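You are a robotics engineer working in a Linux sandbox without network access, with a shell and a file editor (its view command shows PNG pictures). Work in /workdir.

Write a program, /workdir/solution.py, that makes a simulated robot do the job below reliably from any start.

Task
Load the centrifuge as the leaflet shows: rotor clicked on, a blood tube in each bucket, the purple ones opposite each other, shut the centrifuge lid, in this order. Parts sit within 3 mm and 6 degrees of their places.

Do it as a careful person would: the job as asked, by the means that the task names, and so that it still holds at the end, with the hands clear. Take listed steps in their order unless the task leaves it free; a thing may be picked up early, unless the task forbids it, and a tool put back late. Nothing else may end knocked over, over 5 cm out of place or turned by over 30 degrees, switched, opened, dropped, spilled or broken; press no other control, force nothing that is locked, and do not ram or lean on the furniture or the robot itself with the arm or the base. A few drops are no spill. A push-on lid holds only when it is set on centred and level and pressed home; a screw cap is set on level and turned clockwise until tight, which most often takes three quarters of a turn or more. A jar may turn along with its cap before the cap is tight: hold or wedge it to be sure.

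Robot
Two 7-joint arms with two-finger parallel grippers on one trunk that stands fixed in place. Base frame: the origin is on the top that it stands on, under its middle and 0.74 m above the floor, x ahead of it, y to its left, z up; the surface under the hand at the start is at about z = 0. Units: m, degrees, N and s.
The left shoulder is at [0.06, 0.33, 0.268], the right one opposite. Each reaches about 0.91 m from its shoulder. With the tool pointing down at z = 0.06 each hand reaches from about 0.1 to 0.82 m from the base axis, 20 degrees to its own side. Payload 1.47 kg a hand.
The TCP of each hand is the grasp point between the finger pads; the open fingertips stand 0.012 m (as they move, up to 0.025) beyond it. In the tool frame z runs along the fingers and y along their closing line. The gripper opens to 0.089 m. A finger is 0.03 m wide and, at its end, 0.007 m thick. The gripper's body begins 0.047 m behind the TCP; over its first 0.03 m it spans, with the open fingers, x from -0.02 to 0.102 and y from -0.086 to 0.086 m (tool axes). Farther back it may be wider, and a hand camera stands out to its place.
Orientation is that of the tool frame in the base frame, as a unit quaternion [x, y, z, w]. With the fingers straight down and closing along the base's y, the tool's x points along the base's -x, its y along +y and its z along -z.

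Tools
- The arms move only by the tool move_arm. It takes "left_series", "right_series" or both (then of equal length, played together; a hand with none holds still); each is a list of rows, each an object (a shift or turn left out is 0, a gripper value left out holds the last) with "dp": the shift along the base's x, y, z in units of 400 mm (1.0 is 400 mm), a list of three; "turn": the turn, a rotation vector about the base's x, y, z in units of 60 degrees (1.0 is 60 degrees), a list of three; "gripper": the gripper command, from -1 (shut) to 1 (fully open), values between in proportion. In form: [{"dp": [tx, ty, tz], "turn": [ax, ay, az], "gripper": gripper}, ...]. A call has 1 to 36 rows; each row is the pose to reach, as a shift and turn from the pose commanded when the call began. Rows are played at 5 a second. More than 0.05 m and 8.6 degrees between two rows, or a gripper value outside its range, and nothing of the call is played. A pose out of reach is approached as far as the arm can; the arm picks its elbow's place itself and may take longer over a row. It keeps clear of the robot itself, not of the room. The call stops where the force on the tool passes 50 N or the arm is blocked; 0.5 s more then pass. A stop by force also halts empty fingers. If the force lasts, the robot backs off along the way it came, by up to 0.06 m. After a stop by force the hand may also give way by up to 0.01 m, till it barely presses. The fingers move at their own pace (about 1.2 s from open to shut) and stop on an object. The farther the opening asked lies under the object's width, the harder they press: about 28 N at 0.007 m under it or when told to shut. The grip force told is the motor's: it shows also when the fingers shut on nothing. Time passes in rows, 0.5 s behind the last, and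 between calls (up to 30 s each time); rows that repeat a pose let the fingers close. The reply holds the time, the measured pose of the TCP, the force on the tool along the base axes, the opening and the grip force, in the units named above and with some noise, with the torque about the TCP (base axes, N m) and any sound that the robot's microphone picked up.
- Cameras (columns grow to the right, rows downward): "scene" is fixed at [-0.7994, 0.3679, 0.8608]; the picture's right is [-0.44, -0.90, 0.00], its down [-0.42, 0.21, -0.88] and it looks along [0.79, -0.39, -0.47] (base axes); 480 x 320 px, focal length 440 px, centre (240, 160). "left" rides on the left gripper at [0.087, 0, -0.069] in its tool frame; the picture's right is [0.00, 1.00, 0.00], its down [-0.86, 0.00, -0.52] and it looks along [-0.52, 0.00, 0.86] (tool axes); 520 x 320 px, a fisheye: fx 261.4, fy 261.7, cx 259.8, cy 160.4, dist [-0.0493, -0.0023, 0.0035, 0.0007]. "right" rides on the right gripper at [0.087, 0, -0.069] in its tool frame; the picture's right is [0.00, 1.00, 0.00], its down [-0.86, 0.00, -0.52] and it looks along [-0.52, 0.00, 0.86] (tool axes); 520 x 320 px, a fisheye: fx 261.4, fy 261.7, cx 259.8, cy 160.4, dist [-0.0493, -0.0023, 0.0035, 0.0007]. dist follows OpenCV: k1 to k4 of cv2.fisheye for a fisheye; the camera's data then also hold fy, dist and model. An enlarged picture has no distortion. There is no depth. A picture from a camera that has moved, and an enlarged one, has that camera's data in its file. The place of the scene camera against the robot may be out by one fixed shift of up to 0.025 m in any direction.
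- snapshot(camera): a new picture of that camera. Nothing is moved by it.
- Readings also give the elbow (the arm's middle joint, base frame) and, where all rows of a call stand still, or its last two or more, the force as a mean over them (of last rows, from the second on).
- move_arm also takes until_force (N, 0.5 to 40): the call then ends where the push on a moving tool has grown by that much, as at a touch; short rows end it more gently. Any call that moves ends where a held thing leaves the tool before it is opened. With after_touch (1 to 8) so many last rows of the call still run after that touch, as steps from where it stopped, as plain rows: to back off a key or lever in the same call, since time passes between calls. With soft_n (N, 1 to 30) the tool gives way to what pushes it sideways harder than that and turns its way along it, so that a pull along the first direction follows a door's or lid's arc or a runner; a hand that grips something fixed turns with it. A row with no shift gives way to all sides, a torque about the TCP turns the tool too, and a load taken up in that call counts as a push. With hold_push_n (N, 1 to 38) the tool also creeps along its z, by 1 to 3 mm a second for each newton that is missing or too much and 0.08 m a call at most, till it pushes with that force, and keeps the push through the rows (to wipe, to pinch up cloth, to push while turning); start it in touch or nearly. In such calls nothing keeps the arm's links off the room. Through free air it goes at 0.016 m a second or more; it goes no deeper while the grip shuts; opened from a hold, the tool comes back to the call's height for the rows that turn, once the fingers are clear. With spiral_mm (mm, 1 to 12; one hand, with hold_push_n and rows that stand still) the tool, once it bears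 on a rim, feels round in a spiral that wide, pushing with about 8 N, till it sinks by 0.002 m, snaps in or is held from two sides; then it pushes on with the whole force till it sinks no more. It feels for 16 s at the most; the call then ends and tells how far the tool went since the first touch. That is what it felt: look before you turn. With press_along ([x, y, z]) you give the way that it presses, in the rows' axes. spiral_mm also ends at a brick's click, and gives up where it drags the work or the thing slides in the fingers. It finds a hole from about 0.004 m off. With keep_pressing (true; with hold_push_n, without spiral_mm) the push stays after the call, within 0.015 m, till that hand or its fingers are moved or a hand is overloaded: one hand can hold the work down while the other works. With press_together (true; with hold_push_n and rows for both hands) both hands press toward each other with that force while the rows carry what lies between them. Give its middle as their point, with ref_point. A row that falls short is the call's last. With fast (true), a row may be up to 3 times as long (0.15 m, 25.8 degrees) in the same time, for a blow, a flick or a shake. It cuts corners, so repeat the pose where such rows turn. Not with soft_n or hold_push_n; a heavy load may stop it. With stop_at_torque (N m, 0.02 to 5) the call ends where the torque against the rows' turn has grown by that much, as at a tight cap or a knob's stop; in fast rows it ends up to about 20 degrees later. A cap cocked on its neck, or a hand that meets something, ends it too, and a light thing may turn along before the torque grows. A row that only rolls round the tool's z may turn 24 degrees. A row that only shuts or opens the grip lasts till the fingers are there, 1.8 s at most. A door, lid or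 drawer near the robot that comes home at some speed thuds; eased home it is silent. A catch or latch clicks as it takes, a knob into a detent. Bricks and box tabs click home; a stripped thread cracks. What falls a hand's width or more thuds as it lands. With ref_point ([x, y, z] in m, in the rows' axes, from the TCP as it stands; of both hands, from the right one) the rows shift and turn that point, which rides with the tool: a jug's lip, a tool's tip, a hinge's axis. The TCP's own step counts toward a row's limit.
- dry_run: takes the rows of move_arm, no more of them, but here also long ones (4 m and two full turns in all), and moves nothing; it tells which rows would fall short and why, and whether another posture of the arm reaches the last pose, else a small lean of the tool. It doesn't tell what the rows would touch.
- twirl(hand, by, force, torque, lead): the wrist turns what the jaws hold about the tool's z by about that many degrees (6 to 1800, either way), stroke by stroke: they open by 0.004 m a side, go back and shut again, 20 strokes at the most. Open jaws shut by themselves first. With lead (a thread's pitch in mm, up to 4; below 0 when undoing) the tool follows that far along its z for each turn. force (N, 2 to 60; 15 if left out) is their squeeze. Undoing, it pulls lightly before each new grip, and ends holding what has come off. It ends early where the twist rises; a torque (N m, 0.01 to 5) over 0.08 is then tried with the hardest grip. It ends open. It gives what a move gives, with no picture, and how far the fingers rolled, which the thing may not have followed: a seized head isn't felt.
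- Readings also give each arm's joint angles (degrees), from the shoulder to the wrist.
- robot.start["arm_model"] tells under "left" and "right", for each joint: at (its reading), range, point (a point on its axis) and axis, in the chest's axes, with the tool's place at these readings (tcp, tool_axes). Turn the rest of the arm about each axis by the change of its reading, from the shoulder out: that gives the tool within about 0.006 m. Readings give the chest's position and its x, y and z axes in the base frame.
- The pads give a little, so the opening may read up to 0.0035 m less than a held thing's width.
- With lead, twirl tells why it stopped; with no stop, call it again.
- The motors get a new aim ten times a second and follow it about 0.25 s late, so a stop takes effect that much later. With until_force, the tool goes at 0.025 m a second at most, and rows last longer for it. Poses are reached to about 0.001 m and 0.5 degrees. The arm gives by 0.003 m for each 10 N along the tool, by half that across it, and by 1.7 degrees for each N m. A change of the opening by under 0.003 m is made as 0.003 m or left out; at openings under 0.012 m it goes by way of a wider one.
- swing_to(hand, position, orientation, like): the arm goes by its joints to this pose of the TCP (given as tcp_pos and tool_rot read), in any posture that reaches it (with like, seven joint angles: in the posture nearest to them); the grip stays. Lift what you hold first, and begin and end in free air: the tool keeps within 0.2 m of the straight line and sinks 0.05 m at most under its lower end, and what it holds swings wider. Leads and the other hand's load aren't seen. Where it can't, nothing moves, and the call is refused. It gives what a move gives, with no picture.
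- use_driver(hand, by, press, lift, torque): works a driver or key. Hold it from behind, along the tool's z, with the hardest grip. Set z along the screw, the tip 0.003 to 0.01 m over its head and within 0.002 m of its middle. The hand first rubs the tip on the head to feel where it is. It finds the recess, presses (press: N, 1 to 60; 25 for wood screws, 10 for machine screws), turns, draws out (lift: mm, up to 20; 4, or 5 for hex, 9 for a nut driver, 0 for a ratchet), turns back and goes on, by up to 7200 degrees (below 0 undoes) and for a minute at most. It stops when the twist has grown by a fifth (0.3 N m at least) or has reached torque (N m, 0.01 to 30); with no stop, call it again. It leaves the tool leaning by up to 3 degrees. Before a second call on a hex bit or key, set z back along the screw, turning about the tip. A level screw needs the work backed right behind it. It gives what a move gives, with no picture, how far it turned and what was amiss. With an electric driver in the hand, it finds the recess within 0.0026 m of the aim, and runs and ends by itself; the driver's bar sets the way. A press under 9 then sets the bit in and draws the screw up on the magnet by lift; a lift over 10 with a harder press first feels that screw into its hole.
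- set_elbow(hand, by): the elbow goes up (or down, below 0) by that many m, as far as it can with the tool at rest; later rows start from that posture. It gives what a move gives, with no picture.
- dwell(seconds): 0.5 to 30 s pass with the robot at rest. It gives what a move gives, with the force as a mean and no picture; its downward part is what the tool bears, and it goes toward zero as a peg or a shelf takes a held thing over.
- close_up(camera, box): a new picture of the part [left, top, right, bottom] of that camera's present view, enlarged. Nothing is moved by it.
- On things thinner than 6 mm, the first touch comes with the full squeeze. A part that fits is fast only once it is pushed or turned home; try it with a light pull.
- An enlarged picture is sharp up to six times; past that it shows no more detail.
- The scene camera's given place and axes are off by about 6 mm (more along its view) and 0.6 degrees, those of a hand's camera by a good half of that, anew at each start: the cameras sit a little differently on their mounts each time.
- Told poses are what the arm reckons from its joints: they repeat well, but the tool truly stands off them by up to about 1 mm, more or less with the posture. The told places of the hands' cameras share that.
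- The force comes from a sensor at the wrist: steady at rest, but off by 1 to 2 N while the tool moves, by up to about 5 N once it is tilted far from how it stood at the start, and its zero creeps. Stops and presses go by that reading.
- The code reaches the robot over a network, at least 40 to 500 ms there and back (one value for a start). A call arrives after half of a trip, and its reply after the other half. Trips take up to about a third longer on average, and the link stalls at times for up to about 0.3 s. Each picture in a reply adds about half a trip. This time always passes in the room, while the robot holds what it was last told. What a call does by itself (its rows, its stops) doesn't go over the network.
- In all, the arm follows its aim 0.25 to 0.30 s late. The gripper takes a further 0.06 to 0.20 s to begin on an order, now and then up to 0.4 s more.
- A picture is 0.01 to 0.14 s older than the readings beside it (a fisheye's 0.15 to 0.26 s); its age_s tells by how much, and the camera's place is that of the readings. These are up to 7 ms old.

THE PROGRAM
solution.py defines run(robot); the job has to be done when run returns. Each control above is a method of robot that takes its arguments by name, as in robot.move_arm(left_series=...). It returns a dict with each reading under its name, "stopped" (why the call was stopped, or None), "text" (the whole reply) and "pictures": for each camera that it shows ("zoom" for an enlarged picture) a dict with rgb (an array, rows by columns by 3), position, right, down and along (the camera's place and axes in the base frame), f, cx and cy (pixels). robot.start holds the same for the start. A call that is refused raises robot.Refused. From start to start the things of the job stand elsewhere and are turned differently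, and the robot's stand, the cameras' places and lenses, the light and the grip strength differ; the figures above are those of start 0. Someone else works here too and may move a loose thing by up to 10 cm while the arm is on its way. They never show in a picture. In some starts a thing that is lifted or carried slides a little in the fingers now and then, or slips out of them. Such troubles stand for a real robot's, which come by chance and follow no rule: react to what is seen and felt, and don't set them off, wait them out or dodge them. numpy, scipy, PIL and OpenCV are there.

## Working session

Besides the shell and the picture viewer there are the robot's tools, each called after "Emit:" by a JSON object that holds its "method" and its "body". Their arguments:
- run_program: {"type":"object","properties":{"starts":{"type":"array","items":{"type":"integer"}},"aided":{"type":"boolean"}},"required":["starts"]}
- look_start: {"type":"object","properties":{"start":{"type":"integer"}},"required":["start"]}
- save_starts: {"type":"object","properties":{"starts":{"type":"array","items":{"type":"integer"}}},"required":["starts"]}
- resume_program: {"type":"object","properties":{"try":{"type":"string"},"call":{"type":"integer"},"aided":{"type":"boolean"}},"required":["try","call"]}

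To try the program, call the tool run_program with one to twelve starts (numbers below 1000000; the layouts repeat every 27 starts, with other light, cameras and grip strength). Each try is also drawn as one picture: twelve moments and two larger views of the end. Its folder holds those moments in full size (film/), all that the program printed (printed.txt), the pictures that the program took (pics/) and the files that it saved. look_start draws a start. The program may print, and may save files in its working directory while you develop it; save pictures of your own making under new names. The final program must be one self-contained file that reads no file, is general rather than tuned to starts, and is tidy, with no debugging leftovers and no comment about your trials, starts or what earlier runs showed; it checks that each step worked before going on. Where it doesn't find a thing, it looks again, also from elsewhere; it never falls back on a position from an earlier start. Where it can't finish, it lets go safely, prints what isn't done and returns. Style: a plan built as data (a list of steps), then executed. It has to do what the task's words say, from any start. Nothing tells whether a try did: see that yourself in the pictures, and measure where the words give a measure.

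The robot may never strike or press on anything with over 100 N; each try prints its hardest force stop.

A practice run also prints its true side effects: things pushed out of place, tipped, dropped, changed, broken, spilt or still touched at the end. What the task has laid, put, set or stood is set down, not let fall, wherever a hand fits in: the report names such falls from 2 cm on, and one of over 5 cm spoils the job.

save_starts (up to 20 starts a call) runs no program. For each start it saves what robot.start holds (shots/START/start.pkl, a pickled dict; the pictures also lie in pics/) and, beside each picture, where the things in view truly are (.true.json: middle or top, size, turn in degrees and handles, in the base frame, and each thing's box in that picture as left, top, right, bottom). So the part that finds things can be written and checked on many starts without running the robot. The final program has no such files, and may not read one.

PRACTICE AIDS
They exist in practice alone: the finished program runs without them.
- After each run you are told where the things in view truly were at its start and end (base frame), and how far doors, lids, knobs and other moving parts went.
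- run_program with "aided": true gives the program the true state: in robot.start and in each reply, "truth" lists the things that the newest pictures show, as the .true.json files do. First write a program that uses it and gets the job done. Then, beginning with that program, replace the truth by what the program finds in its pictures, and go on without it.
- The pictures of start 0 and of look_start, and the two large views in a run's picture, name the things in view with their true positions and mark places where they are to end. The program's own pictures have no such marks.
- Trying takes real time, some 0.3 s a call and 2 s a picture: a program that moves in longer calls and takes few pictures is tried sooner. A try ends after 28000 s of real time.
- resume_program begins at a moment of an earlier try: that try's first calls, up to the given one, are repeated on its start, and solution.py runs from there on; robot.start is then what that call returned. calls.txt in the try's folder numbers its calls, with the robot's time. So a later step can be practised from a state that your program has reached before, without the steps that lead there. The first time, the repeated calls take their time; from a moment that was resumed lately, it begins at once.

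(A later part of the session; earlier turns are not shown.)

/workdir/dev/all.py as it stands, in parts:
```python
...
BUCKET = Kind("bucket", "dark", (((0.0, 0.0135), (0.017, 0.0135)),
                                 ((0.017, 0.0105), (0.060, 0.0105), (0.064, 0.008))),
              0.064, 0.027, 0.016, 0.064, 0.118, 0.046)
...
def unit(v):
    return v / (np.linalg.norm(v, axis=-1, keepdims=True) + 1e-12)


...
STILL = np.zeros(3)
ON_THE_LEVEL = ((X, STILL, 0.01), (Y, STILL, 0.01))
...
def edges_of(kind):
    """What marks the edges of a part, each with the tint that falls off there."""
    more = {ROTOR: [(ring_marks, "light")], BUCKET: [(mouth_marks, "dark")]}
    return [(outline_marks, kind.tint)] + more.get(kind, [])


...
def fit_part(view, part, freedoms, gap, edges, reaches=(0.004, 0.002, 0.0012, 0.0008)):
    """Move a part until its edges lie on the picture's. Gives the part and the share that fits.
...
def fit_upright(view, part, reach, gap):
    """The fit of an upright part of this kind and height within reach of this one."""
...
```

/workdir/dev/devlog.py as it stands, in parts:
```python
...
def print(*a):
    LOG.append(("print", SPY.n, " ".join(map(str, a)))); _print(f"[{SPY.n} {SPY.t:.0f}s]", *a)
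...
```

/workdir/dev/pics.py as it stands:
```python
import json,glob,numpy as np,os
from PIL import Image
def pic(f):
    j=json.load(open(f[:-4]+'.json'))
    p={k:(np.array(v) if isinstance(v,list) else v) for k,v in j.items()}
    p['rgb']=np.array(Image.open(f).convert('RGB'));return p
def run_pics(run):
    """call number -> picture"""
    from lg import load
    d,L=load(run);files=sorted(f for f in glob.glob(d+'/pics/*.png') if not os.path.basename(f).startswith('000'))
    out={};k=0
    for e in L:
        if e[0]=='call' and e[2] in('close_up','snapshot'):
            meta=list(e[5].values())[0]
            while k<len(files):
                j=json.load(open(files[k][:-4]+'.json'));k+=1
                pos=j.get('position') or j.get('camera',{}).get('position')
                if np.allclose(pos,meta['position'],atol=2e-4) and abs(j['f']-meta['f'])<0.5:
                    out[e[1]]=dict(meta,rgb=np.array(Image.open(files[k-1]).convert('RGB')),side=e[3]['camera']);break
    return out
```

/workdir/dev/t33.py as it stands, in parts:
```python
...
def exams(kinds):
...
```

```bash
cd /workdir/dev; sed -n 1,290p src/7_job.py
```

```text
# ---------------------------------------------------------------- the job
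FEELS = np.array([(0, 0), (0, 0), (4, 0), (-4, 0), (0, 4), (0, -4), (8, 0), (-8, 0)]) / 1000   # along the pads, across


class Job:
    """Both hands at the bench, and the steps that they can carry out."""

    def __init__(self, robot):
        self.robot = robot
        self.hands = [Hand(robot, side) for side in ("left", "right")]
        self.bench = None
        self.last_hand = None
        self.cells = self.unseen = None
        self.failures = []       # place and tool turn of each look or grasp that came to nothing
        self.in_doubt = False    # whether the seat at hand may be filled already

    def other(self, hand):
        return self.hands[1 - self.hands.index(hand)]

    @property
    def workers(self):
        """The hands that reach the centrifuge."""
        return [hand for hand in self.hands if hand.spindle is not None]

    # ------------------------------------------------------------ getting about
    def column(self, hand):
        """Balls that cover what an arm cannot move out of the way."""
        return hand.balls()[:(hand.linkage.balls[:, 0] <= 1).sum()]

    def far_space(self, hand, other=None):
        prisms = self.bench.from_afar() if self.bench else MAST + [slab(0.4)]
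        other = self.other(hand).balls() if other is None else other
        return Space(hand.linkage, np.array(prisms), other, max(hand.gap, 0.03), hand.load)

    def near_space(self, hand, gap, prisms):
        return Space(hand.linkage, np.array(prisms), self.column(self.other(hand)), gap, precise=True)

    def shunned(self, place):
        """The sides from which something has failed at this place."""
        return [turn[:, 0] for where, turn in self.failures if apart(where, place) < 0.02]

    def check_load(self, hand):
        """Raise if the fingers have lost what they held."""
        where = hand.held
        hand.open(0.0)
        if hand.gap < where.kind.width - 0.005:
            hand.load, self.in_doubt = None, True
            self.miss(where.top, 0.2)
            raise Trouble(f"the {where.kind.name} slipped out of the fingers")

    def check_move(self, hand):
        """Raise if the last move was stopped."""
        reason = hand.stopped
        if reason and hand.load:
            self.check_load(hand)
        if reason:
            raise Trouble(reason)

    def go(self, hand, goal):
        for _ in range(4):
            route = self.far_space(hand).route(hand.posture, goal, hand.barred)
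            if route is None:
                break
            for posture in [p for a, b in zip([hand.posture, *route], route) for p in legs(hand.linkage, a, b)]:
                if not hand.swing(posture):
                    break
                self.check_move(hand)
            else:
                return
        hand.bar(goal)
        raise Trouble(f"no free way for the {hand.side} arm")

    def make_way(self, hand, postures):
        """Raise the other arm out of the way if it is near where this one is going."""
        idle = self.other(hand)
        wanted = hand.balls(np.vstack([np.linspace(hand.posture, postures[0], 4)[1:], postures]), 2)
        now = idle.distance(idle.posture, wanted)[0]
        if now > 0.1:
            return
        space, parks = self.far_space(idle), raised_postures(idle)
        rooms = space.clearance(parks)
        distances, places = idle.distance(parks, wanted), idle.linkage.tool(parks)[0]
        from_bowl, stretch = (np.linalg.norm((places - p)[:, :2], axis=1)
                              for p in (self.bench.spindle, idle.linkage.shoulder))
        merits = (3 * np.minimum(distances, 0.12) + np.minimum(distances, 0.2) + 6 * np.minimum(rooms, 0.05)
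                  + 0.4 * np.minimum(from_bowl, 0.5) - 0.4 * np.maximum(stretch - 0.35, 0)
                  - 0.04 * np.abs(parks - idle.posture).max(1) - (rooms <= 0.02))
        for best in np.argsort(-merits)[:4]:
            if rooms[best] > 0.02 and distances[best] > now + 0.02 and space.route(idle.posture, parks[best], idle.barred):
                return self.go(idle, parks[best])

    def approach(self, hand, postures):
        """Bring the hand to the first of the postures, with all of them free of the other arm."""
        self.make_way(hand, postures)
        if hand.distance(postures, self.other(hand).balls()).min() < 0.004:
            hand.bar(postures[0])
            raise Trouble("the other arm is in the way")
        self.go(hand, postures[0])
        self.last_hand = hand

    # ------------------------------------------------------------ finding things
    def find_centrifuge(self):
        views = [View(self.robot.start["pictures"][hand.side]) for hand in self.hands]
        found = [spot_bowl(view) for view in views]
        for hand, roll in [(hand, roll) for roll in (0.0, 2.0, -2.0, 1.0, -1.0) for hand in self.hands]:
            if max(score for _, score in found) > 0.55:
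                break
            self.go(hand, np.r_[hand.posture[:6], roll])
            views.append(hand.look())
            found.append(spot_bowl(views[-1]))
        spindle, score = max(found, key=lambda f: f[1])
        if score < 0.45:
            raise Trouble("the centrifuge is not in sight")
        self.bench = Bench(spindle, spot_heading(views, spindle))

    def measure_with(self, hand):
        """Picture the bowl from four sides, which also trues this hand's camera."""
        bench = self.bench
        bowl = bench.spindle + RIM_Z * UP
        postures = rolls_over(hand, self.far_space(hand, self.column(self.other(hand))), bowl)
        if postures is None:
            raise Trouble("the bowl is out of reach")
        self.approach(hand, postures)
        pictures = []
        for posture in postures:
            if not pictures or hand.swing(posture):
                self.check_move(hand)
                pictures.append(hand.zoom(bowl, 0.15).picture)
        fix, spindle, degrees, share = fit_centrifuge(pictures, bench.spindle, bench.degrees)
        if share < 0.4:
            raise Trouble("the bowl does not look as it should")
        hand.fix, hand.spindle = fix, spindle
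        hand.white = housing_white([View(p, fix) for p in pictures], spindle)
        if len(self.workers) == 1:
            bench.spindle, bench.degrees = spindle, degrees

    def measure_centrifuge(self):
        for hand in 2 * sorted(self.hands, key=lambda h: apart(h.linkage.shoulder, self.bench.spindle)):
            try:
                if hand.spindle is None:
                    self.measure_with(hand)
            except Trouble as trouble:
                print(f"measuring with the {hand.side} hand: {trouble}")
        if not self.workers:
            raise Trouble("no hand reaches the centrifuge")

    def survey(self, hand, view, balls=None):
        """Bring the list of waiting parts up to date with a wide picture."""
        bench, screens = self.bench, self.bench.screens()
        balls = np.vstack([h.balls() for h in self.hands]) if balls is None else balls

        def visible(part):
            points = np.array([part.top, part.at(0.02), part.at(0.05)])
            clear = in_sight(view.place, points, screens, 70) & past_balls(view.place, points, balls)
            return bench.covers(part.top) and clear[:2].all() and (clear[2] or part.kind is not BUCKET)

        shown = coverage(view, self.cells, screens)
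        bench_light = np.median(view.value("light", self.cells[shown > 0])) if shown.any() else np.inf
        for kind in STOCK:
            found = [part for part in spot_standing(view, kind, kind.rest_z) if visible(part)]
            for part in found if kind is BUCKET else ():
                part.score *= 1 - 0.75 * like_a_hole(view, part, bench_light)
            for known in [part for part in bench.waiting if part.kind is kind]:
                twin = min(found, key=lambda p: apart(p.top, known.top), default=None)
                if twin and apart(twin.top, known.top) < min(0.024, twin.doubt + known.doubt):
                    found.remove(twin)
                    known.score = max(known.score, twin.score)
                    if twin.doubt < known.doubt:
                        known.top, known.doubt = twin.top, twin.doubt
                elif coverage(view, known.top[None], screens)[0] > 0.7 and visible(known):
                    known.score -= 0.3
            bench.waiting += found
        bench.waiting = [part for part in bench.waiting if part.score > 0.15]
        self.unseen *= 1 - 0.85 * shown

    def miss(self, place, spread):
        """Something should lie near this place: look there first."""
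        self.unseen += 3 * np.exp(-0.5 * (np.linalg.norm((self.cells - place)[:, :2], axis=1) / spread) ** 2)

    @cached_property
    def vantages(self):
        """Postures to look from: hand, posture, and how well each cell shows from there."""
        found, screens = [], self.bench.screens()
        for hand in self.hands:
            poses = [(level(hand.linkage.shoulder, z) + radius * compass(bearing), tool_down(bearing + yaw, 15))
                     for bearing in np.arange(-150.0, 151.0, 25.0) for yaw in (0, 75, -75, 130, -130)
                     for radius, z in ((0.24, 0.33), (0.4, 0.33), (0.55, 0.27))]
            places, turns = (np.array(column) for column in zip(*poses))
            postures, holds = hand.linkage.solve(places, turns)
            holds &= self.far_space(hand, self.column(self.other(hand))).clearance(postures) > 0.04
            found += [(hand, q, coverage(hand.view_from(p, r), self.cells, screens))
                      for q, p, r in zip(postures[holds], places[holds], turns[holds])]
        return found

    def search(self):
        """Take a wide picture of the part of the bench that has been seen least."""
        def merit(vantage):
            hand, posture, shown = vantage
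            effort = np.abs(posture - hand.posture).max() + 1.5 * (hand is not self.last_hand)
            return shown @ self.unseen / (1 + 0.12 * effort)

        best = max(range(len(self.vantages)), key=lambda i: merit(self.vantages[i]))
        hand, posture, _ = self.vantages.pop(best)
        self.approach(hand, posture[None])
        self.survey(hand, hand.look())

    def survey_bench(self):
        bench = self.bench
        self.cells = bench.cells()
        self.unseen = np.where(np.linalg.norm(self.cells - bench.spindle, axis=1) < 0.5, 1.0, 0.2)
        for hand in self.hands:
            at_start = [h.balls(np.radians(self.robot.start[f"{h.side}_joint angles"])) for h in self.hands]
            self.survey(hand, View(hand.lens, hand.fix, hand.white), np.vstack(at_start))
        for _ in range(6):
            sure = [part.kind for part in bench.waiting if part.score > 0.62]
            if all(sure.count(kind) >= count for kind, count in STOCK.items()):
                break
            self.search()

    # ------------------------------------------------------------ taking a part
    def room_to_take(self, hand, part, grips):
        floor = part.kind.rest_z - part.kind.grip_depth - 0.012 if grips is USUAL else 0.0
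        return self.near_space(hand, grips.gap(part.kind), self.bench.close_by(part, min(floor, LOW_THINGS_Z)))

    def plan_grasp(self, part, number, grips):
        """The best way to take this part such that the same hand can seat it, or at least move it."""
        best = Way()
        for lean, hand in product(grips.leans, self.workers):
            extra = abs(lean) / 16 + 0.8 * (hand is not self.last_hand)
            if extra >= best.cost:
                continue
            space = self.room_to_take(hand, part, grips)
            way = way_to_take(hand, space, part, lean, grips, extra, self.shunned(part.top))
            if way.cost < best.cost:
                load = gripped(part, way.places[2], way.turns[2])
                onward = self.plan_seating(hand, load, number)
                way.cost += onward.cost if onward or grips is USUAL else 10 + self.plan_parking(hand, load).cost
                best = cheapest([best, way])
        return best

    def plan_placing(self, hand, load, place, clear_z):
        space = self.near_space(hand, narrow_gap(load.kind), self.bench.close_by())
        return way_to_seat(hand, space, load, place, clear_z, self.shunned(place.top))

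    def plan_seating(self, hand, load, number):
        return self.plan_placing(hand, load, self.bench.seat(load.kind, number, hand.spindle), 0.162)

    def plan_parking(self, hand, load):
        return cheapest(self.plan_placing(hand, load, spot, 0.115) for spot in self.bench.free_spots(load.kind))

    def choose(self, kind, number):
        """The way to a waiting part of this kind, easy ones first. Looks around if there is none."""
        def trust(part):
            return min(part.score, 0.7) - 0.1 * len(self.shunned(part.top))

        for looks in range(12):
            parts = [p for p in self.bench.waiting if p.kind is kind and trust(p) >= (0.55 if looks < 3 else 0)]
            parts.sort(key=lambda p: (p.score <= 0.75, 0.2 * apart(p.top, self.last_hand.linkage.shoulder) - trust(p)))
            sure = [part for part in parts if part.score > 0.75]
            for grips, some in ((USUAL, sure), (AWKWARD, sure), (USUAL, parts[len(sure):]), (AWKWARD, parts[len(sure):])):
                for part in some:
                    way = self.plan_grasp(part, number, grips) if grips is USUAL or part.score > 0.55 else Way()
                    if way:
                        return way
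            self.search()
        raise Trouble(f"no {kind.name} found within reach")

    def examine(self, hand, part):
        """The part as a close picture shows it, or None if it does not stand there."""
        kind = part.kind
        view = hand.zoom(part.at(0.02), 0.08 if kind is ROTOR else 0.05)
        seen, share = fit_upright(view, part, 0.03, hand.gap)
        if share > (0.75 if kind is BUCKET and not is_dark(view, seen) else 0.5):
            return replace(seen, score=1.0, doubt=0.003)
        return None

    def take(self, kind, number):
        """Go to a part, see that it and the room around it are as planned, and pick it up."""
        bench = self.bench
        for _ in range(8):
            way = self.choose(kind, number)
            hand, part = way.hand, replace(way.goal)
            hand.open(way.grips.gap(kind))
            self.approach(hand, way.postures)
            self.survey(hand, hand.look())
            seen = self.examine(hand, part)
            bench.forget(part)
            if seen is None:
                self.failures.append((part.top, hand.turn))
                self.miss(part.top, 0.08)
```

```bash
cd /workdir/dev; sed -n 291,560p src/7_job.py; cat build.sh; ls
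```

```text
                continue
            bench.forget(seen)
            places = way.places + seen.top - part.top
            room = self.room_to_take(hand, seen, way.grips).hand_room(places, way.turns).min()
            if apart(seen.top, part.top) < 0.012 and room > 0.6 * way.grips.least_room:
                if hand.reaches(places):
                    self.grasp(hand, seen, places, way.grips)
                    return hand
                hand.bar(way.postures[2])
            bench.waiting.append(seen)
        raise Trouble(f"no {kind.name} could be taken where it seemed to be")

    def grasp(self, hand, part, places, grips):
        kind = part.kind
        over, near, at, *retreat = places
        hand.slide(over)
        hand.slide(near, at, step=0.005, until_force=6)
        if np.linalg.norm(hand.place - at) < 0.004:
            hand.open(0.0)
        if abs(hand.gap - kind.width + 0.001) > 0.004:
            hand.open(grips.gap(kind))
            hand.slide(near, over)
            self.failures.append((part.top, hand.turn))
            self.miss(part.top, 0.08)
            self.survey(hand, hand.look())
            raise Trouble(f"the fingers missed the {kind.name}")
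        hand.load = gripped(part, hand.place, hand.turn)
        if grips is USUAL:
            self.bench.vacated.append(part)
        hand.slide(*retreat)
        self.check_move(hand)

    # ------------------------------------------------------------ putting a part in its place
    def examine_load(self, hand, wary):
        """See how the part lies in the fingers now."""
        view = hand.zoom(hand.held.at(0.03), 0.07 if hand.load.kind is ROTOR else 0.05)
        seen, share = fit_held(view, hand.load.carried(view.tool_place, view.tool_turn), hand.gap, wary)
        if share > 0.5:
            hand.load = in_tool_frame(seen, view.tool_place, view.tool_turn)

    def sink(self, hand, bottom_z):
        """Push the held part down while it gets on, giving way to edges. True if it gets there."""
        entered_z, stalls = bottom_z + hand.load.kind.plunge - 0.01, 0
        while stalls < 3 and hand.place[2] > bottom_z + 0.007:
            before = hand.place[2]
            target = entered_z if before > entered_z + 0.004 else bottom_z - 0.005
            hand.slide(level(hand.aim[0], target), step=0.004, until_force=8 + 2 * stalls, soft_n=3)
            stalls += hand.place[2] > before - 0.002
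        self.check_load(hand)
        return hand.place[2] < bottom_z + 0.012

    def lower(self, hand, way):
        """Lower the held part into its place until it bears, feeling around if it meets an edge."""
        kind, place, clear_z = hand.load.kind, way.goal, way.places[0, 2]
        axes = way.turns[0] @ hand.load.axes
        for misses, feel in enumerate(FEELS):
            self.examine_load(hand, misses > 0)
            turn = axes @ hand.load.axes.T
            if turn[:, 2] @ way.turns[0, :, 2] < np.cos(np.radians(9)):
                raise Trouble(f"the {kind.name} has tipped in the fingers")
            at = place.top - turn @ hand.load.top + feel @ [np.cross(turn[:, 1], UP), turn[:, 1]]
            hand.slide(level(at, clear_z), turn=turn)
            self.check_move(hand)
            if self.sink(hand, at[2]):
                return
            entered = hand.place[2] < at[2] + kind.plunge - 0.006
            if not hand.slide(level(hand.aim[0], clear_z), step=0.005, until_force=8) and entered:
                self.sink(hand, at[2])       # it is wedged in its place, and settles once it is let go
                return
        self.failures.append((place.top, hand.turn))
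        raise Trouble(f"the {kind.name} did not go into its place")

    def let_go(self, hand, height):
        hand.open(narrow_gap(hand.load.kind))
        hand.load = None
        hand.slide(level(hand.place, height))

    def set_down(self, hand):
        """Put the held part on a spot that has become free, to be taken anew."""
        way = self.plan_parking(hand, hand.load)
        if not way:
            raise Trouble(f"there is no place to set the {hand.load.kind.name} down")
        self.approach(hand, way.postures)
        self.lower(hand, way)
        self.let_go(hand, way.places[0, 2])
        self.bench.waiting.append(way.goal)

    def click_on(self, hand):
        """Press the rotor down until it snaps on, then try it with a light pull."""
        for force in (30, 38):
            hand.slide(hand.place - 0.028 * UP, step=0.001, until_force=force)
            snapped = hand.clicked
            hand.slide(hand.place)
            pressed = hand.place
            hand.slide(pressed + 0.008 * UP, step=0.001, until_force=5)
            fast = hand.place[2] < pressed[2] + 0.004
            hand.slide(pressed)
            if snapped or fast:
                return
        hand.slide(hand.place + 0.08 * UP)
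        raise Trouble("the rotor did not snap on")

    def check_seat(self, hand, seat):
        """Look whether the part sits in its seat, and note it if it does."""
        kind = seat.kind
        view = hand.zoom(seat.at(0.02), 0.075 if kind is ROTOR else 0.04)
        seen, share = fit_upright(view, seat, 0.006, hand.gap)
        if share < 0.45:
            self.failures.append((seat.top, hand.turn))
            return False
        if kind is ROTOR:
            self.bench.rotor_degrees = self.bench.degrees + wrap(heading(seen.axes[:, 0]) - self.bench.degrees, 60)
        self.bench.seated.append(seat)
        self.in_doubt = False
        return True

    def look_again(self, kind, number):
        """With empty hands, look at a seat from another side."""
        for hand in self.hands:
            if hand.load:
                self.set_down(hand)
        load = Part(kind, 0.01 * UP, tool_down(0))
        way = cheapest(self.plan_seating(hand, load, number) for hand in self.workers)
        if not way:
            return False
        way.hand.open(0.05)
        self.approach(way.hand, way.postures[:1])
        return self.check_seat(way.hand, way.goal)

    def fetch(self, kind, number):
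        """Get a part into a hand that can seat it, setting it down in between if need be."""
        for _ in range(3):
            hand = next((h for h in self.hands if h.load), None) or self.take(kind, number)
            way = self.plan_seating(hand, hand.load, number)
            if way:
                self.approach(hand, way.postures)
                return hand, way
            self.set_down(hand)
        raise Trouble(f"the {kind.name} cannot be brought to its seat")

    def load(self, kind, number):
        if self.in_doubt and self.look_again(kind, number):
            return
        hand, way = self.fetch(kind, number)
        self.lower(hand, way)
        if kind is ROTOR:
            self.click_on(hand)
        self.in_doubt = True
        self.let_go(hand, 0.215)
        if not self.check_seat(hand, way.goal):
            raise Trouble(f"the {kind.name} is not seen in its seat")

    # ------------------------------------------------------------ the lid, and the end
    def plan_shutting(self, hand):
        bench = self.bench
        bench.spindle = hand.spindle
        fixed = bench.fixtures() + [slab(0.0), bench.box(0 * UP, (0, 0, 0.05), (0.12, 0.145, 0.055))]
        spaces = [self.near_space(hand, 0.075, fixed + bench.lid(angle, spare=0.012)) for angle in LID_ANGLES]
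        return way_to_shut(hand, spaces, bench)

    def lid_angle(self, hand, expected):
        """The lid's angle as a close picture shows it; a wide one if it is not as expected."""
        angle = spot_lid(hand.zoom(self.bench.tab(expected), 0.06), self.bench)
        return spot_lid(hand.look(), self.bench) if angle is None else angle

    def ease_lid(self, hand, way, opening):
        """Take the lid by the sides of its tab and bring it down. True if the latch was heard."""
        bench = self.bench
        leans = Slerp(LID_ANGLES[::-1], Rotation.from_matrix(way.turns[-2:0:-1]))
        angles = opening - (opening - 4) * np.sin(np.linspace(0, np.pi / 2, 31)) ** 2
        poses = [(tab_grip(bench, a, r), r) for a, r in zip(angles, leans(angles).as_matrix())]
        (at, turn), heard = poses[0], False
        hand.slide(at - 0.06 * turn[:, 2], turn=turn)
        if hand.slide(at, step=0.005, until_force=6):
            hand.open(TAB_WIDTH - 0.003)
            hand.follow(poses[1:])
            heard = hand.clicked
        if not hand.stopped and not heard:
            hand.slide(way.places[-2] - 0.004 * UP, turn=way.turns[-2], step=0.001, until_force=12)
            heard = hand.clicked
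        hand.open(0.075)
        hand.slide(hand.place - 0.09 * hand.turn[:, 2])
        return heard

    def press_lid(self, hand, way):
        """Press on the tab of the lowered lid with shut fingers. True if the latch was heard."""
        hand.open(0.0)
        hand.slide(way.places[-1], turn=way.turns[-1])
        hand.slide(way.places[-2] - 0.01 * UP, step=0.004, until_force=25)
        heard = hand.clicked
        hand.slide(way.places[-1])
        return heard

    def shut_lid(self):
        bench = self.bench
        way = cheapest(self.plan_shutting(hand) for hand in self.workers)
        if not way:
            raise Trouble("the lid is out of reach")
        hand = way.hand
        bench.spindle = hand.spindle
        hand.open(0.075)
        self.approach(hand, way.postures)
        angle, latched = self.lid_angle(hand, bench.lid_angle), False
        if angle is None or angle > 20:
            latched = self.ease_lid(hand, way, min(angle or LID_OPEN, LID_OPEN))
            angle = self.lid_angle(hand, 0.0)
        if not latched and (angle is None or angle <= 20):
            latched = self.press_lid(hand, way)
            angle = self.lid_angle(hand, 0.0)
        if not (latched if angle is None else angle < (8 if latched else 3)):
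            raise Trouble("the lid is not shut")
        bench.lid_angle = 0.0

    def stand_clear(self):
        """Set down what is still held and raise both hands."""
        for hand in self.hands:
            if hand.load:
                self.set_down(hand)
            if hand.place[2] < 0.28:
                hand.slide(level(hand.place, 0.3), step=0.005, until_force=10)


@dataclass(frozen=True)
class Step:
    words: str
    action: callable
    arguments: tuple = ()


PLAN = [
    Step("find the centrifuge", Job.find_centrifuge),
    Step("measure the centrifuge", Job.measure_centrifuge),
    Step("look for the parts", Job.survey_bench),
    Step("click the rotor on", Job.load, (ROTOR, 0)),
    *(Step(f"hang a bucket in ring {n + 1}", Job.load, (BUCKET, n)) for n in range(6)),
    *(Step(f"put a red tube in bucket {n + 1}", Job.load, (RED, n)) for n in (1, 2, 4, 5)),
    *(Step(f"put a purple tube in bucket {n + 1}", Job.load, (PURPLE, n)) for n in (0, 3)),
    Step("shut the lid", Job.shut_lid),
    Step("take the hands away", Job.stand_clear),
]


def carry_out(job, step, attempts=6):
    for _ in range(attempts):
        try:
            step.action(job, *step.arguments)
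            return True
        except Trouble as trouble:
            print(f"{step.words}: {trouble}")
    return False


def run(robot):
    job = Job(robot)
    for index, step in enumerate(PLAN):
        if not carry_out(job, step):
            carry_out(job, PLAN[-1])
            print("Not done: " + "; ".join(later.words for later in PLAN[index:-1] or [step]))
            return
    print("The centrifuge is loaded and shut.")
#!/bin/bash
cd /workdir; cat dev/src/*.py > solution.py; [ "$1" = final ] || cat dev/devlog.py $2 >> solution.py; python3 -m py_compile solution.py && wc -l solution.py; rm -rf __pycache__
all.py
am.py
build.sh
devlog.py
e1.py
e2.py
e3.py
e4.py
e5.py
ed.py
fm.py
fv.py
k0.py
lg.py
lib.py
mock.py
mont.py
ov.py
p1.py
p2.py
p3.py
pics.py
plot.py
sm.py
src
src_bak_013
src_before_ctx
sum.py
t1.py
t10.py
t11.py
t12.py
t13.py
t14.py
t15.py
t16.py
t17.py
t18.py
t19.py
t2.py
t20.py
t21.py
t22.py
t23.py
t24.py
t25.py
t26.py
t27.py
t28.py
t3.py
t30.py
t31.py
t32.py
t33.py
t34.py
t35.py
t36.py
t37.py
t38.py
t39.py
t4.py
t40.py
t41.py
t42.py
t5.py
t6.py
t7.py
t8.py
t9.py
vis.py
xlib.py
```

```bash
cd /workdir/dev; cat devlog.py ed.py lg.py sm.py fv.py fm.py; ls ../runs | tail -30; nproc
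```

```text
# ================================================================ development only
import pickle, time, traceback
LOG = []
class Spy:
    def __init__(s, robot):
        s.r = robot; s.start = robot.start; s.Refused = robot.Refused; s.n = 0; s.t = 0; s.truth = robot.start.get("truth")
    def __getattr__(s, name):
        def call(**kw):
            s.n += 1
            try: r = getattr(s.r, name)(**kw)
            except s.r.Refused as e:
                LOG.append(("refused", s.n, name, kw, str(e))); raise
            s.t = r.get("t", s.t); s.truth = r.get("truth", s.truth)
            LOG.append(("call", s.n, name, kw, {k: v for k, v in r.items() if k != "pictures"}, {k: {a: b for a, b in p.items() if a != "rgb"} for k, p in r["pictures"].items()}))
            return r
        return call
def _wrap(name, describe, tag=None):
    old = globals()[name]
    def new(*a, **k):
        r = old(*a, **k); LOG.append((tag or name, SPY.n, describe(a, k, r))); return r
    globals()[name] = new
def _p(p): return dict(kind=p.kind.name, top=p.top.copy(), axes=p.axes.copy(), score=p.score)
_wrap("fit_upright", lambda a, k, r: dict(guess=_p(a[1]), seen=_p(r[0]), share=r[1], free="up", gap=a[3], tool=(a[0].tool_place, a[0].tool_turn), white=a[0].white), "fit_part")
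_wrap("fit_held", lambda a, k, r: dict(guess=_p(a[1]), seen=_p(r[0]), share=r[1], free="held", gap=a[2], tool=(a[0].tool_place, a[0].tool_turn), white=a[0].white), "fit_part")
_wrap("fit_centrifuge", lambda a, k, r: r)
def _method(name):
    old = getattr(Job, name)
    def new(self, *a, **k):
        LOG.append(("enter", SPY.n, name, [x.side if isinstance(x, Hand) else x.name if isinstance(x, Kind) else x if isinstance(x, int) else None for x in a]))
        r = old(self, *a, **k)
        if name == "survey": LOG.append(("waiting", SPY.n, [_p(p) for p in self.bench.waiting]))
        if name == "choose": LOG.append(("chosen", SPY.n, _p(r.goal), r.hand.side, r.cost, r.turns[0]))
        return r
    setattr(Job, name, new)
for _n in "survey search choose examine grasp lower sink let_go examine_load click_on check_seat look_again shut_lid ease_lid press_lid make_way set_down".split():
    if hasattr(Job, _n): _method(_n)
_run, _print = run, print
def print(*a):
    LOG.append(("print", SPY.n, " ".join(map(str, a)))); _print(f"[{SPY.n} {SPY.t:.0f}s]", *a)
def run(robot):
    global SPY
    SPY = Spy(robot); t = time.time()
    try: _run(SPY)
    except Exception: print(" ".join(l.strip() for l in traceback.format_exc().split("\n") if "~" not in l and "^" not in l)[-450:])
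    finally:
        pickle.dump(LOG, open("log.pkl", "wb")); print(f"real {time.time()-t:.0f}s cpu {time.process_time():.0f}s")
def sub(f,a,b,n=1):
    f='/workdir/dev/src/'+[x for x in __import__('os').listdir('/workdir/dev/src') if x.startswith(str(f))][0]
    s=open(f).read();assert s.count(a)>=1,(f,a);assert n!=1 or s.count(a)==1,(f,a,s.count(a));open(f,'w').write(s.replace(a,b))
def between(f,a,b,new):
    f='/workdir/dev/src/'+[x for x in __import__('os').listdir('/workdir/dev/src') if x.startswith(str(f))][0]
    s=open(f).read();i=s.index(a);j=s.index(b,i) if b else len(s);open(f,'w').write(s[:i]+new+s[j:])
import sys,pickle,glob,numpy as np
from scipy.spatial.transform import Rotation as R
def load(run):
    r,_,s=str(run).partition(':');d=glob.glob(f'/workdir/runs/{int(r):03d}_start{s or "*"}')[0];return d,pickle.load(open(d+'/log.pkl','rb'))
def f(v,k=1,n=0): return '['+' '.join(f'{x*k:.{n}f}' for x in v)+']'
def show(run,a=0,b=10**9,brief=False):
    d,L=load(run)
    for e in L:
        if not a<=e[1]<=b: continue
        if e[0]=='call':
            _,n,name,kw,r,p=e
            if name in('close_up','snapshot','dry_run'):
                if not brief: print(n,name,kw.get('camera'))
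                continue
            h=kw.get('hand') or [k[:-7] for k in kw if k.endswith('_series')][0]
            extra=[l for l in r['text'].split('\n') if not l.startswith(('t:','left_','right_','chest','left joints','right joints','stopped in row'))]
            if brief and not(r['stopped'] or extra): continue
            s=f"{n} {r['t']:.0f}s {h[0]} {name[:5]} {f(r[h+'_tcp_pos'],1000,1)} F{f(r[h+'_ft_force'],1,1)} g{r[h+'_finger_gap']*1000:.1f}"
            if name=='swing_to': s+=f" q{f(r[h+'_joint angles'])} dq{np.abs(np.array(r[h+'_joint angles'])-kw['like']).max():.0f}"
            else:
                rows=kw[h+'_series'];s+=f" {len(rows)}r "+(f(rows[-1]['dp'],400) if 'dp' in rows[-1] else '')+' '.join(f'{k}={v}' for k,v in kw.items() if not k.endswith('series'))
            if r['stopped']: s+=' STOP '+(r['stopped'][:18] if 'as was asked' in r['stopped'] else r['stopped'][:150])
            print(s,' | '.join(extra)[:260])
        elif e[0]=='fit_part':
            x=e[2];print('   fit',x['guess']['kind'],x['free'],f(x['seen']['top'],1000,1),'d',f(x['seen']['top']-x['guess']['top'],1000,1),f"tilt {np.degrees(np.arccos(min(1,x['seen']['axes'][:,2]@x['guess']['axes'][:,2]))):.1f} share {x['share']:.2f}")
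        elif e[0]=='fit_centrifuge': print('   cal',f(e[2][0][:3],1000,1),f(e[2][0][3:],57.3,2),f(e[2][1],1000,1),round(e[2][2],2),round(e[2][3],2))
        elif e[0]=='waiting': print('   waiting',' '.join(f"{p['kind'][:2]}{f(p['top'][:2],1000)}{p['score']:.1f}" for p in e[2]))
        elif e[0]=='chosen': print('   chosen',e[2]['kind'],f(e[2]['top'][:2],1000),e[3],round(e[4],1),'lean',round(np.degrees(np.arcsin(e[5][2,0]))))
        elif e[0]=='enter':
            if e[2] in('search','shut_lid','set_down'): print('  >',e[2])
        elif e[0]=='refused': print(e[1],'REFUSED',e[2],f(e[3].get('like',[])),e[4][:300])
        else: print('  ##',e[2][:200])
if __name__=='__main__':
    a=[x for x in sys.argv[1:] if x!='-b'];show(a[0],*map(int,a[1:]),brief='-b' in sys.argv)
"""one-line-per-run summary of held fits, pecks, troubles: sm.py RUN"""
import sys,glob
from lg import *
def summary(run):
    d,L=load(run);out=[];cur=None;last=None;side=None
    for e in L:
        if e[0]=='fit_part':
            x=e[2];dd=(x['seen']['top']-x['guess']['top'])*1000;tilt=np.degrees(np.arccos(min(1,x['seen']['axes'][:,2]@x['guess']['axes'][:,2])))
            if x['free']=='held' and (np.linalg.norm(dd)>2.6 or tilt>2 or x['share']<0.52): out.append(f"{e[1]}:held {x['guess']['kind'][:3]} dz{dd[2]:.1f} t{tilt:.0f} s{x['share']:.2f}")
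            if x['free']=='up' and (x['share']<0.55 or np.linalg.norm(dd)>20): out.append(f"{e[1]}:see {x['guess']['kind'][:3]} s{x['share']:.2f} d{np.linalg.norm(dd):.0f}")
        if e[0]=='enter' and e[2]=='sink': cur=[]
        elif e[0]=='call' and cur is not None:
            if 'soft_n' in e[3]: h=[k[:-7] for k in e[3] if k.endswith('_series')][0];cur.append(round(e[4][h+'_tcp_pos'][2]*1000))
            else:
                if len(cur)>2: out.append(f"{e[1]}:pecks{cur}")
                cur=None
        if e[0]=='refused': out.append(f"{e[1]}:refused")
        if e[0]=='call' and e[4].get('stopped') and 'as was asked' not in e[4]['stopped']: out.append(f"{e[1]}:STOP {e[4]['stopped'][:60]}")
    print(run,'searches',sum(e[0]=='enter' and e[2]=='search' for e in L),'|','; '.join(out))
if __name__=='__main__':
    for r in sys.argv[1:]:
        for d in sorted(glob.glob(f'/workdir/runs/{int(r):03d}_*')) if ':' not in r else [None]: summary(r if d is None else f"{r}:{d.split('start')[-1]}")
"""overlay logged fits on their pictures: fv.py RUN call call ..."""
import sys
from lib import *
from pics import *
from lg import load
KINDS={k.name:k for k in STOCK}
def part(d): return Part(KINDS[d['kind']],d['top'],d['axes'],d['score'])
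def views(run):
    d,L=load(run);P=run_pics(run);cal={};out={};last=None
    for e in L:
        if e[0]=='call' and e[1] in P: last=P[e[1]]['side']
        if e[0]=='fit_centrifuge': cal[last]=dict(fix=e[2][0])
        if e[0]=='fit_part': cal[last]['white']=e[2]['white']
    for n,p in P.items():
        c=cal.get(p['side'],{});out[n]=View(p,c.get('fix',np.zeros(6)),c.get('white',np.ones(3)))
    return L,out
def draw(v,parts,txt='',size=400,gamma=0.7):
    im=(255*(v.picture['rgb']/255.)**gamma).astype(np.uint8).copy()
    for p,col in parts:
        P=[outline_marks(v,p)[0]]+([ring_marks(v,p)[0]] if p.kind is ROTOR else [])
        for u in v.project(np.vstack(P)): cv2.circle(im,(int((u[0]-.5)*16),int((u[1]-.5)*16)),14,col,-1,cv2.LINE_AA,4)
    im=cv2.resize(im,(size,int(size*im.shape[0]/im.shape[1])),interpolation=cv2.INTER_AREA)
    im=np.pad(im,((0,size-im.shape[0]),(0,0),(0,0)))
    cv2.putText(im,txt,(4,16),0,0.5,(255,255,0));return im
def sheet(ims,cols=5,f='/workdir/v/m1.png'):
    cols=min(cols,len(ims))
    while len(ims)%cols: ims.append(ims[0]*0)
    Image.fromarray(np.vstack([np.hstack(ims[i:i+cols]) for i in range(0,len(ims),cols)])).save(f)
if __name__=='__main__':
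    L,V=views(sys.argv[1]);ims=[]
    for n in map(int,sys.argv[2:]):
        n=max(k for k in V if k<=n)
        F=[e[2] for e in L if e[0]=='fit_part' and e[1]==n]
        ims.append(draw(V[n],[(part(f['seen']),(0,255,0)) for f in F],f"{n} "+' '.join(f"{f['share']:.2f}" for f in F)))
    sheet(ims)
"""overlay fits from several runs: fm.py RUN:START:CALL ..."""
from fv import *
ims=[]
for a in sys.argv[1:]:
    run,_,n=a.rpartition(':');n=int(n);L,V=views(run);n=max(k for k in V if k<=n)
    F=[e[2] for e in L if e[0]=='fit_part' and e[1]==n]
    ims.append(draw(V[n],[(part(f['seen']),(0,255,0)) for f in F],f"{a} "+' '.join(f"{f['share']:.2f}" for f in F),size=380))
sheet(ims)
019_start129
020_start110
020_start111
020_start113
020_start114
020_start115
020_start116
020_start118
020_start119
020_start123
020_start124
020_start126
020_start131
021_start131
022_start131
023_start310015
023_start5002
023_start70021
024_start1203
024_start150003
024_start23007
024_start277777
024_start400400
024_start41111
024_start512345
024_start640001
024_start70021
024_start8415
024_start90210
024_start999001
2
```

```bash
cd /workdir/dev; cat mock.py t39.py t33.py t41.py t42.py
```

```text
"""offline planner test: perception replaced by the truth, motion by ideal kinematics"""
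import sys,time; sys.path.insert(0,'/workdir/dev')
from lib import *
import vis
class Mock:
    class Refused(Exception): pass
    def __init__(s,start): s.start=start; s.swings=0; s.travel=0
def fake(job):
    def swing(h,q):
        job.robot.swings+=1; job.robot.travel+=np.degrees(np.abs(q-h.posture).max())
        p,r=h.linkage.tool(q[None]);h.place,h.turn,h.posture=p[0],r[0],q;h.aim=(p[0],r[0]);h.stopped=None;return True
    for h in job.hands: h.swing=lambda q,h=h:swing(h,q)
def put(h,q):
    p,r=h.linkage.tool(q[None]);h.place,h.turn,h.posture=p[0],r[0],q
def lean_of(R): return round(float(np.degrees(np.arcsin(R[2,0]))))
def trial(s,seed=None):
    d=vis.start(s);c,r,b=vis.cframe(s);c=c+0.012*b;T=vis.truth(s)
    job=Job(Mock(d));fake(job);B=job.bench=Bench(c,heading(r));out=[];t0=time.process_time()
    for hand in sorted(job.hands,key=lambda h:apart(h.linkage.shoulder,c)):
        P=rolls_over(hand,job.far_space(hand,job.column(job.other(hand))),c+RIM_Z*UP)
        if P is None: out.append(hand.side[0].upper()+'-');continue
        job.approach(hand,P);put(hand,P[-1]);hand.spindle=c;out.append(hand.side[0].upper()+str(round(np.degrees(np.arccos(-hand.turn[2,2]+-1e-9)))))
    for t in T:
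        k={'rotor':ROTOR,'bucket':BUCKET,'blood tube':RED}.get(t['name'])
        if k: B.waiting.append(Part(k,level(t['centre'],k.rest_z),np.eye(3),1.0))
    B.rotor_degrees=B.degrees
    def nosearch(): raise Trouble('unreachable '+str([p.top[:2].round(3) for p in B.waiting if p.kind is k]))
    job.search=nosearch
    for k in (ROTOR,BUCKET,RED):
        n=0
        for _ in range(10):
            if not [p for p in B.waiting if p.kind is k]: break
            try:
                w=job.choose(k,n);part=w.goal
                h=w.hand;h.gap=w.grips.gap(k);job.approach(h,w.postures);B.waiting.remove(part);h.gap=k.width
                if w.grips is USUAL: B.vacated.append(part)
                h.load=gripped(part,w.places[2],w.turns[2]);put(h,w.postures[-1])
                L=lean_of(w.turns[0]);out.append(f"{h.side[0].upper()}{w.cost:.1f}"+(f'/{L}' if L else ''))
                if w.grips is not USUAL: out.append(f"<yaw {heading(w.turns[0][:,0]):.0f} roll {np.degrees(np.arcsin(w.turns[0][2,1])):.0f} off {(w.places[2]-grip_pose(part,w.turns[2]))[:2].round(3)} lift {w.places[3,2]-w.places[2,2]:.3f} q {np.degrees(w.postures[2]).round()} room {job.room_to_take(h,part,w.grips).clearances(w.postures).min(0).round(3)}>")
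                v=job.plan_seating(h,h.load,n)
                if v: B.seated.append(v.goal);n+=1
                else: v=job.plan_parking(h,h.load);B.waiting.append(v.goal);out.append('park')
                job.approach(h,v.postures);h.load=None;put(h,v.postures[0])
            except Trouble as e:
                out.append(f'!!{e}')
                for h in job.hands: h.load=None
                if 'unreach' in str(e): break
        out.append('|')
    w=cheapest(job.plan_shutting(h) for h in job.workers)
    if np.isfinite(w.cost):
        try: job.approach(w.hand,w.postures)
        except Trouble as e: out.append(f'!!{e}')
        out.append(f'lid {w.hand.side[0]} {w.cost:.1f} {lean_of(w.turns[0])} {lean_of(w.turns[-1])}')
    else: out.append('!!lid')
    print(s,' '.join(out),'swings',job.robot.swings,round(job.robot.travel),f'cpu {time.process_time()-t0:.0f}',flush=True)
if __name__=='__main__':
    for s in (map(int,sys.argv[1:]) if sys.argv[1:] else range(27)): trial(s)
from fv import *
from t33 import exams
from collections import defaultdict
D=defaultdict(list)
class H:
    def __init__(s,v,gap): s.v=v;s.gap=gap
    def zoom(s,*a): return s.v
for o in exams(list(STOCK)):
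    r=Job.examine(None,H(o['view'],o['gap']),o['ch']);t=o['true'];k=o['ch'].kind.name
    if (r is None)!=(t is None) or (r and apart(r.top,t['centre'])>0.0035): print(o['run'],o['n'],k,r and r.top.round(3),t and t['centre'])
    elif r: D[k].append(apart(r.top,t['centre'])*1000)
for k,d in D.items(): print(k,len(d),np.percentile(d,[50,90,100]).round(1))
from fv import *
import pickle
def exams(kinds):
    for o in pickle.load(open('/tmp/exam.pkl','rb')):
        o['ch']=part(o['ch'])
        if o['ch'].kind not in kinds: continue
        v=View.__new__(View);v.__dict__.update(o['view']);v.channels={};v.__dict__.pop('colours',None);o['view']=v
        name={'rotor':'rotor','bucket':'bucket'}.get(o['ch'].kind.name,'blood tube')
        T=[t for t in o['truth'] if t['name']==name and apart(t['centre'],o['ch'].top)<0.026]
        o['true']=min(T,key=lambda t:apart(t['centre'],o['ch'].top),default=None)
        yield o
def top_marks(view,b):
    P,N=circle_marks(view,b.top,0.0135,b.axes);k=unit(P-b.top)@unit(b.top-view.place)>-0.05
    return P[k],N[k]
def mouth_scores(view,tops):
    ring=compass(np.arange(0,360,20.))
    core,inner,face,beyond=(view.value('light',tops[:,None]+r*ring) for r in(0.003,0.007,0.0113,0.016))
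    return np.minimum(face-inner,0.4).mean(1)+np.minimum(face-core,0.6).mean(1)+np.clip(beyond-face,-0.2,0.2).mean(1)-2*face.std(1)
if __name__=='__main__':
  ims=[]
  for o in exams([BUCKET]):
    v=o['view'];g=np.arange(-24,24.1,1.5)/1000;tops=o['ch'].top+np.array([(x,y,0) for x in g for y in g])
    s=mouth_scores(v,tops);p=replace(o['ch'],top=tops[s.argmax()])
    F=[(X,STILL,0.01),(Y,STILL,0.01)]
    a,sa=fit_part(v,p,F,o['gap'],[(top_marks,'dark'),(mouth_marks,'dark')],reaches=(0.002,0.0012,0.0008))
    b,sb=fit_part(v,a,F,o['gap'],[(outline_marks,'dark'),(mouth_marks,'dark')],reaches=(0.0012,0.0008))
    t=o['true'];face=np.median(v.value('light',a.top+0.0113*compass(np.arange(0,360,20.))))
    e=lambda p:((p.top-t['centre'])[:2]*1000).round(1) if t else None
    if t is None or sa<0.8 or s.max()<0.6 or np.abs(e(a)).max()>1.8:
        print(o['run'],o['n'],f'{s.max():.2f} {sa:.2f} {sb:.2f} face {face-np.median(v.channel("light")):.2f}',e(a),e(b))
from fv import *
import glob
R=[]
for d in sorted(glob.glob('/workdir/runs/019_*')+glob.glob('/workdir/runs/020_*')):
    run=d.split('/')[-1][:3]+':'+d.split('start')[-1]
    L,V=views(run);C={e[1]:e for e in L if e[0]=='call'}
    for i,e in enumerate(L):
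        if e[0]=='enter' and e[2]=='check_seat':
            n=e[1]+1;f=next(x for x in L[i:] if x[0]=='fit_part')[2];g=part(f['guess']);v=V[n]
            name={ROTOR:'rotor',BUCKET:'bucket'}.get(g.kind,'blood tube')
            t=[t for t in C[n][4].get('truth',[]) if t['name']==name and np.linalg.norm(t['centre']-g.at(g.kind.length/2))<0.007]
            p,s=fit_upright(v,g,0.006,f['gap'])
            if bool(t)!=(s>0.55): print(run,n,name,len(t),s)
            if t: R.append((list(STOCK).index(g.kind),s,wrap(heading(p.axes[:,0])-t[0]['yaw'],60)))
R=np.array(R)
for k in range(4): print(k,np.percentile(R[R[:,0]==k,1],[0,10,50]).round(2))
print(R[R[:,0]==0,2].round(1))
from fv import *
L,V=views('24:70021');c=np.array([0.297,0.059,0.007]);ims=[]
for n,v in V.items():
    if n<220: continue
    u=v.project(c)
    if v.shows(u) and v.value('red',c+np.array([[x,y,0] for x in np.arange(-.04,.041,.004) for y in np.arange(-.04,.041,.004)])).max()>0.3:
        h=int(0.07/v.pixel_size(c));im=cv2.getRectSubPix(v.picture['rgb'],(2*h,2*h),tuple(map(float,u)));im=cv2.resize(im,(230,230));cv2.putText(im,f"{n} {'w' if v.bend is not None else 'z'} {np.linalg.norm(v.place-c):.2f}",(3,14),0,0.5,(255,255,0));ims.append(im)
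print(len(ims));sheet(ims[::max(1,len(ims)//16)][:16],8)
```

```bash
cd /workdir/dev; ls /tmp/*.pkl; ./build.sh dev; cat lib.py; cat > t43.py <<'EOF'
from fv import *
from t33 import exams
R=[]
for o in exams([BUCKET]):
    v=o['view'];t=o['true']
    if t is None: continue
    seen,share=fit_upright(v,o['ch'],0.03,o['gap'])
    if share<0.5: continue
    ray=unit(seen.top-v.place)
    a,sa=fit_part(v,seen,[*ON_THE_LEVEL,(ray,STILL,0.03)],o['gap'],[(collar_marks,'dark'),(mouth_marks,'dark')],(0.0012,0.0008))
    b,sb=fit_part(v,seen,[*ON_THE_LEVEL,(ray,STILL,0.03)],o['gap'],edges_of(BUCKET),(0.0012,0.0008))
    z=t['centre'][2]+0.032
    R.append((z,a.top[2],b.top[2]))
    if z>0.066 or a.top[2]>0.067 : print(o['run'],o['n'],round(z,4),a.top[2].round(4),round(sa,2),b.top[2].round(4),round(sb,2),round(np.linalg.norm(seen.top-v.place),3))
R=np.array(R);k=R[:,0]<0.066
print(len(R),np.percentile(R[k,1],[0,5,50,95,100]).round(4),np.percentile(R[k,2],[0,5,50,95,100]).round(4))
EOF
python3 t43.py
```

```text
/tmp/exam.pkl
/tmp/fail.pkl
/tmp/hand.pkl
/tmp/wide.pkl
1912 solution.py
import glob
exec(compile(''.join(open(f).read() for f in sorted(glob.glob('/workdir/dev/src/*.py'))),'/workdir/dev/all.py','exec'))
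open('/workdir/dev/all.py','w').write(''.join(open(f).read() for f in sorted(glob.glob('/workdir/dev/src/*.py'))))
116 [0.0589 0.0606 0.0621 0.0629 0.0635] [0.0588 0.0598 0.0628 0.0634 0.064 ]
```

```bash
cd /workdir/dev; python3 sm.py 24; ls ../runs/024_start41111 ../runs/024_start41111/pics | head -20; cat pics.py; ls ../shots | tr '\n' ' '
```

```text
24:1203 searches 1 | 76:pecks[169, 162, 128]; 127:pecks[170, 168, 162, 128]; 148:pecks[166, 161, 128]
24:150003 searches 1 | 67:pecks[168, 168, 160, 129]; 88:pecks[162, 160, 127]; 147:refused; 149:refused; 208:held red dz1.1 t0 s0.50; 309:held pur dz-6.7 t0 s0.78
24:23007 searches 4 | 166:pecks[168, 163, 160, 160, 128]; 224:held red dz-6.6 t0 s0.65
24:277777 searches 25 | 59:held rot dz0.7 t0 s0.43; 88:pecks[161, 160, 128]; 109:pecks[167, 160, 129]; 136:pecks[167, 168, 158, 128]; 165:see buc s0.92 d25; 193:see buc s0.00 d0; 208:see buc s0.00 d0; 228:see buc s0.51 d26; 268:see buc s0.51 d30; 298:refused; 299:refused; 300:refused; 301:refused; 312:pecks[160, 131, 131]; 415:held pur dz-4.1 t0 s0.96
24:400400 searches 6 | 125:pecks[169, 161, 128]; 147:pecks[167, 162, 128]; 194:pecks[166, 166, 164, 155, 155, 127]
24:41111 searches 2 | 98:pecks[170, 169, 162, 128]; 119:pecks[169, 162, 128]; 135:held buc dz2.8 t0 s0.82; 141:pecks[167, 167, 167, 167]; 149:pecks[167, 167, 167, 167]; 176:pecks[168, 161, 128]; 200:pecks[168, 162, 160, 160, 127]
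24:512345 searches 7 | 102:pecks[162, 159, 128]; 123:pecks[168, 162, 128]; 203:pecks[168, 167, 167, 166]; 205:held buc dz0.9 t4 s0.89; 212:pecks[166, 166, 159, 154, 128]; 309:held pur dz-6.0 t0 s0.72
24:640001 searches 3 | 171:pecks[167, 167, 166, 165]; 173:held buc dz-1.2 t2 s0.82; 179:pecks[168, 168, 168, 168]; 186:pecks[162, 162, 127]
24:70021 searches 78 | 57:held rot dz-7.0 t2 s0.72; 62:pecks[161, 154, 147]; 87:pecks[162, 159, 127]; 107:pecks[168, 162, 127]; 148:pecks[162, 160, 127]; 203:pecks[168, 168, 162, 128]; 218:STOP stopped (right hand): the held thing left the tool; the comm; 222:see red s0.00 d0; 289:see red s0.24 d1; 296:see red s0.00 d0; 301:see red s0.25 d15; 309:see red s0.27 d8; 318:see red s0.00 d0; 326:see red s0.00 d0; 337:see red s0.00 d0; 344:see red s0.00 d0; 349:see red s0.00 d0; 357:see red s0.00 d0; 364:see red s0.00 d0; 377:see red s0.00 d0; 390:see red s0.29 d28; 401:see red s0.24 d28; 408:see red s0.00 d0; 422:see red s0.00 d33; 431:see red s0.00 d0; 444:see red s0.00 d0; 460:refused; 463:refused; 466:refused; 468:refused; 498:see red s0.00 d0; 512:see red s0.00 d0; 533:see red s0.00 d0; 543:see red s0.00 d0; 554:see red s0.00 d0; 575:see red s0.00 d0; 596:see red s0.00 d0; 608:see red s0.00 d0; 619:see red s0.25 d2; 631:see red s0.00 d0; 645:see red s0.00 d0; 661:see red s0.00 d0; 675:see red s0.30 d20
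24:8415 searches 2 | 137:pecks[168, 169, 162, 128]; 159:pecks[164, 163, 128]; 215:held red dz-4.2 t0 s0.85; 296:held pur dz-7.1 t0 s0.64
24:90210 searches 1 | 44:pecks[152, 148, 139]; 137:pecks[162, 160, 127]; 186:see red s1.00 d21
24:999001 searches 6 | 51:held rot dz-2.6 t0 s0.58; 179:see buc s0.89 d26
../runs/024_start41111:
calls.txt
film
film.png
log.pkl
pics
printed.txt
solution.py

../runs/024_start41111/pics:
000_left.json
000_left.png
000_right.json
000_right.png
000_scene.json
000_scene.png
003_zoom.json
003_zoom.png
006_zoom.json
006_zoom.png
import json,glob,numpy as np,os
from PIL import Image
def pic(f):
    j=json.load(open(f[:-4]+'.json'))
    p={k:(np.array(v) if isinstance(v,list) else v) for k,v in j.items()}
    p['rgb']=np.array(Image.open(f).convert('RGB'));return p
def run_pics(run):
    """call number -> picture"""
    from lg import load
    d,L=load(run);files=sorted(f for f in glob.glob(d+'/pics/*.png') if not os.path.basename(f).startswith('000'))
    out={};k=0
    for e in L:
        if e[0]=='call' and e[2] in('close_up','snapshot'):
            meta=list(e[5].values())[0]
            while k<len(files):
                j=json.load(open(files[k][:-4]+'.json'));k+=1
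                pos=j.get('position') or j.get('camera',{}).get('position')
                if np.allclose(pos,meta['position'],atol=2e-4) and abs(j['f']-meta['f'])<0.5:
                    out[e[1]]=dict(meta,rgb=np.array(Image.open(files[k-1]).convert('RGB')),side=e[3]['camera']);break
    return out
0 1 10 11 12 13 14 15 16 17 18 19 2 20 21 22 23 24 25 26 3 37 4 5 6 7 8 9 
```

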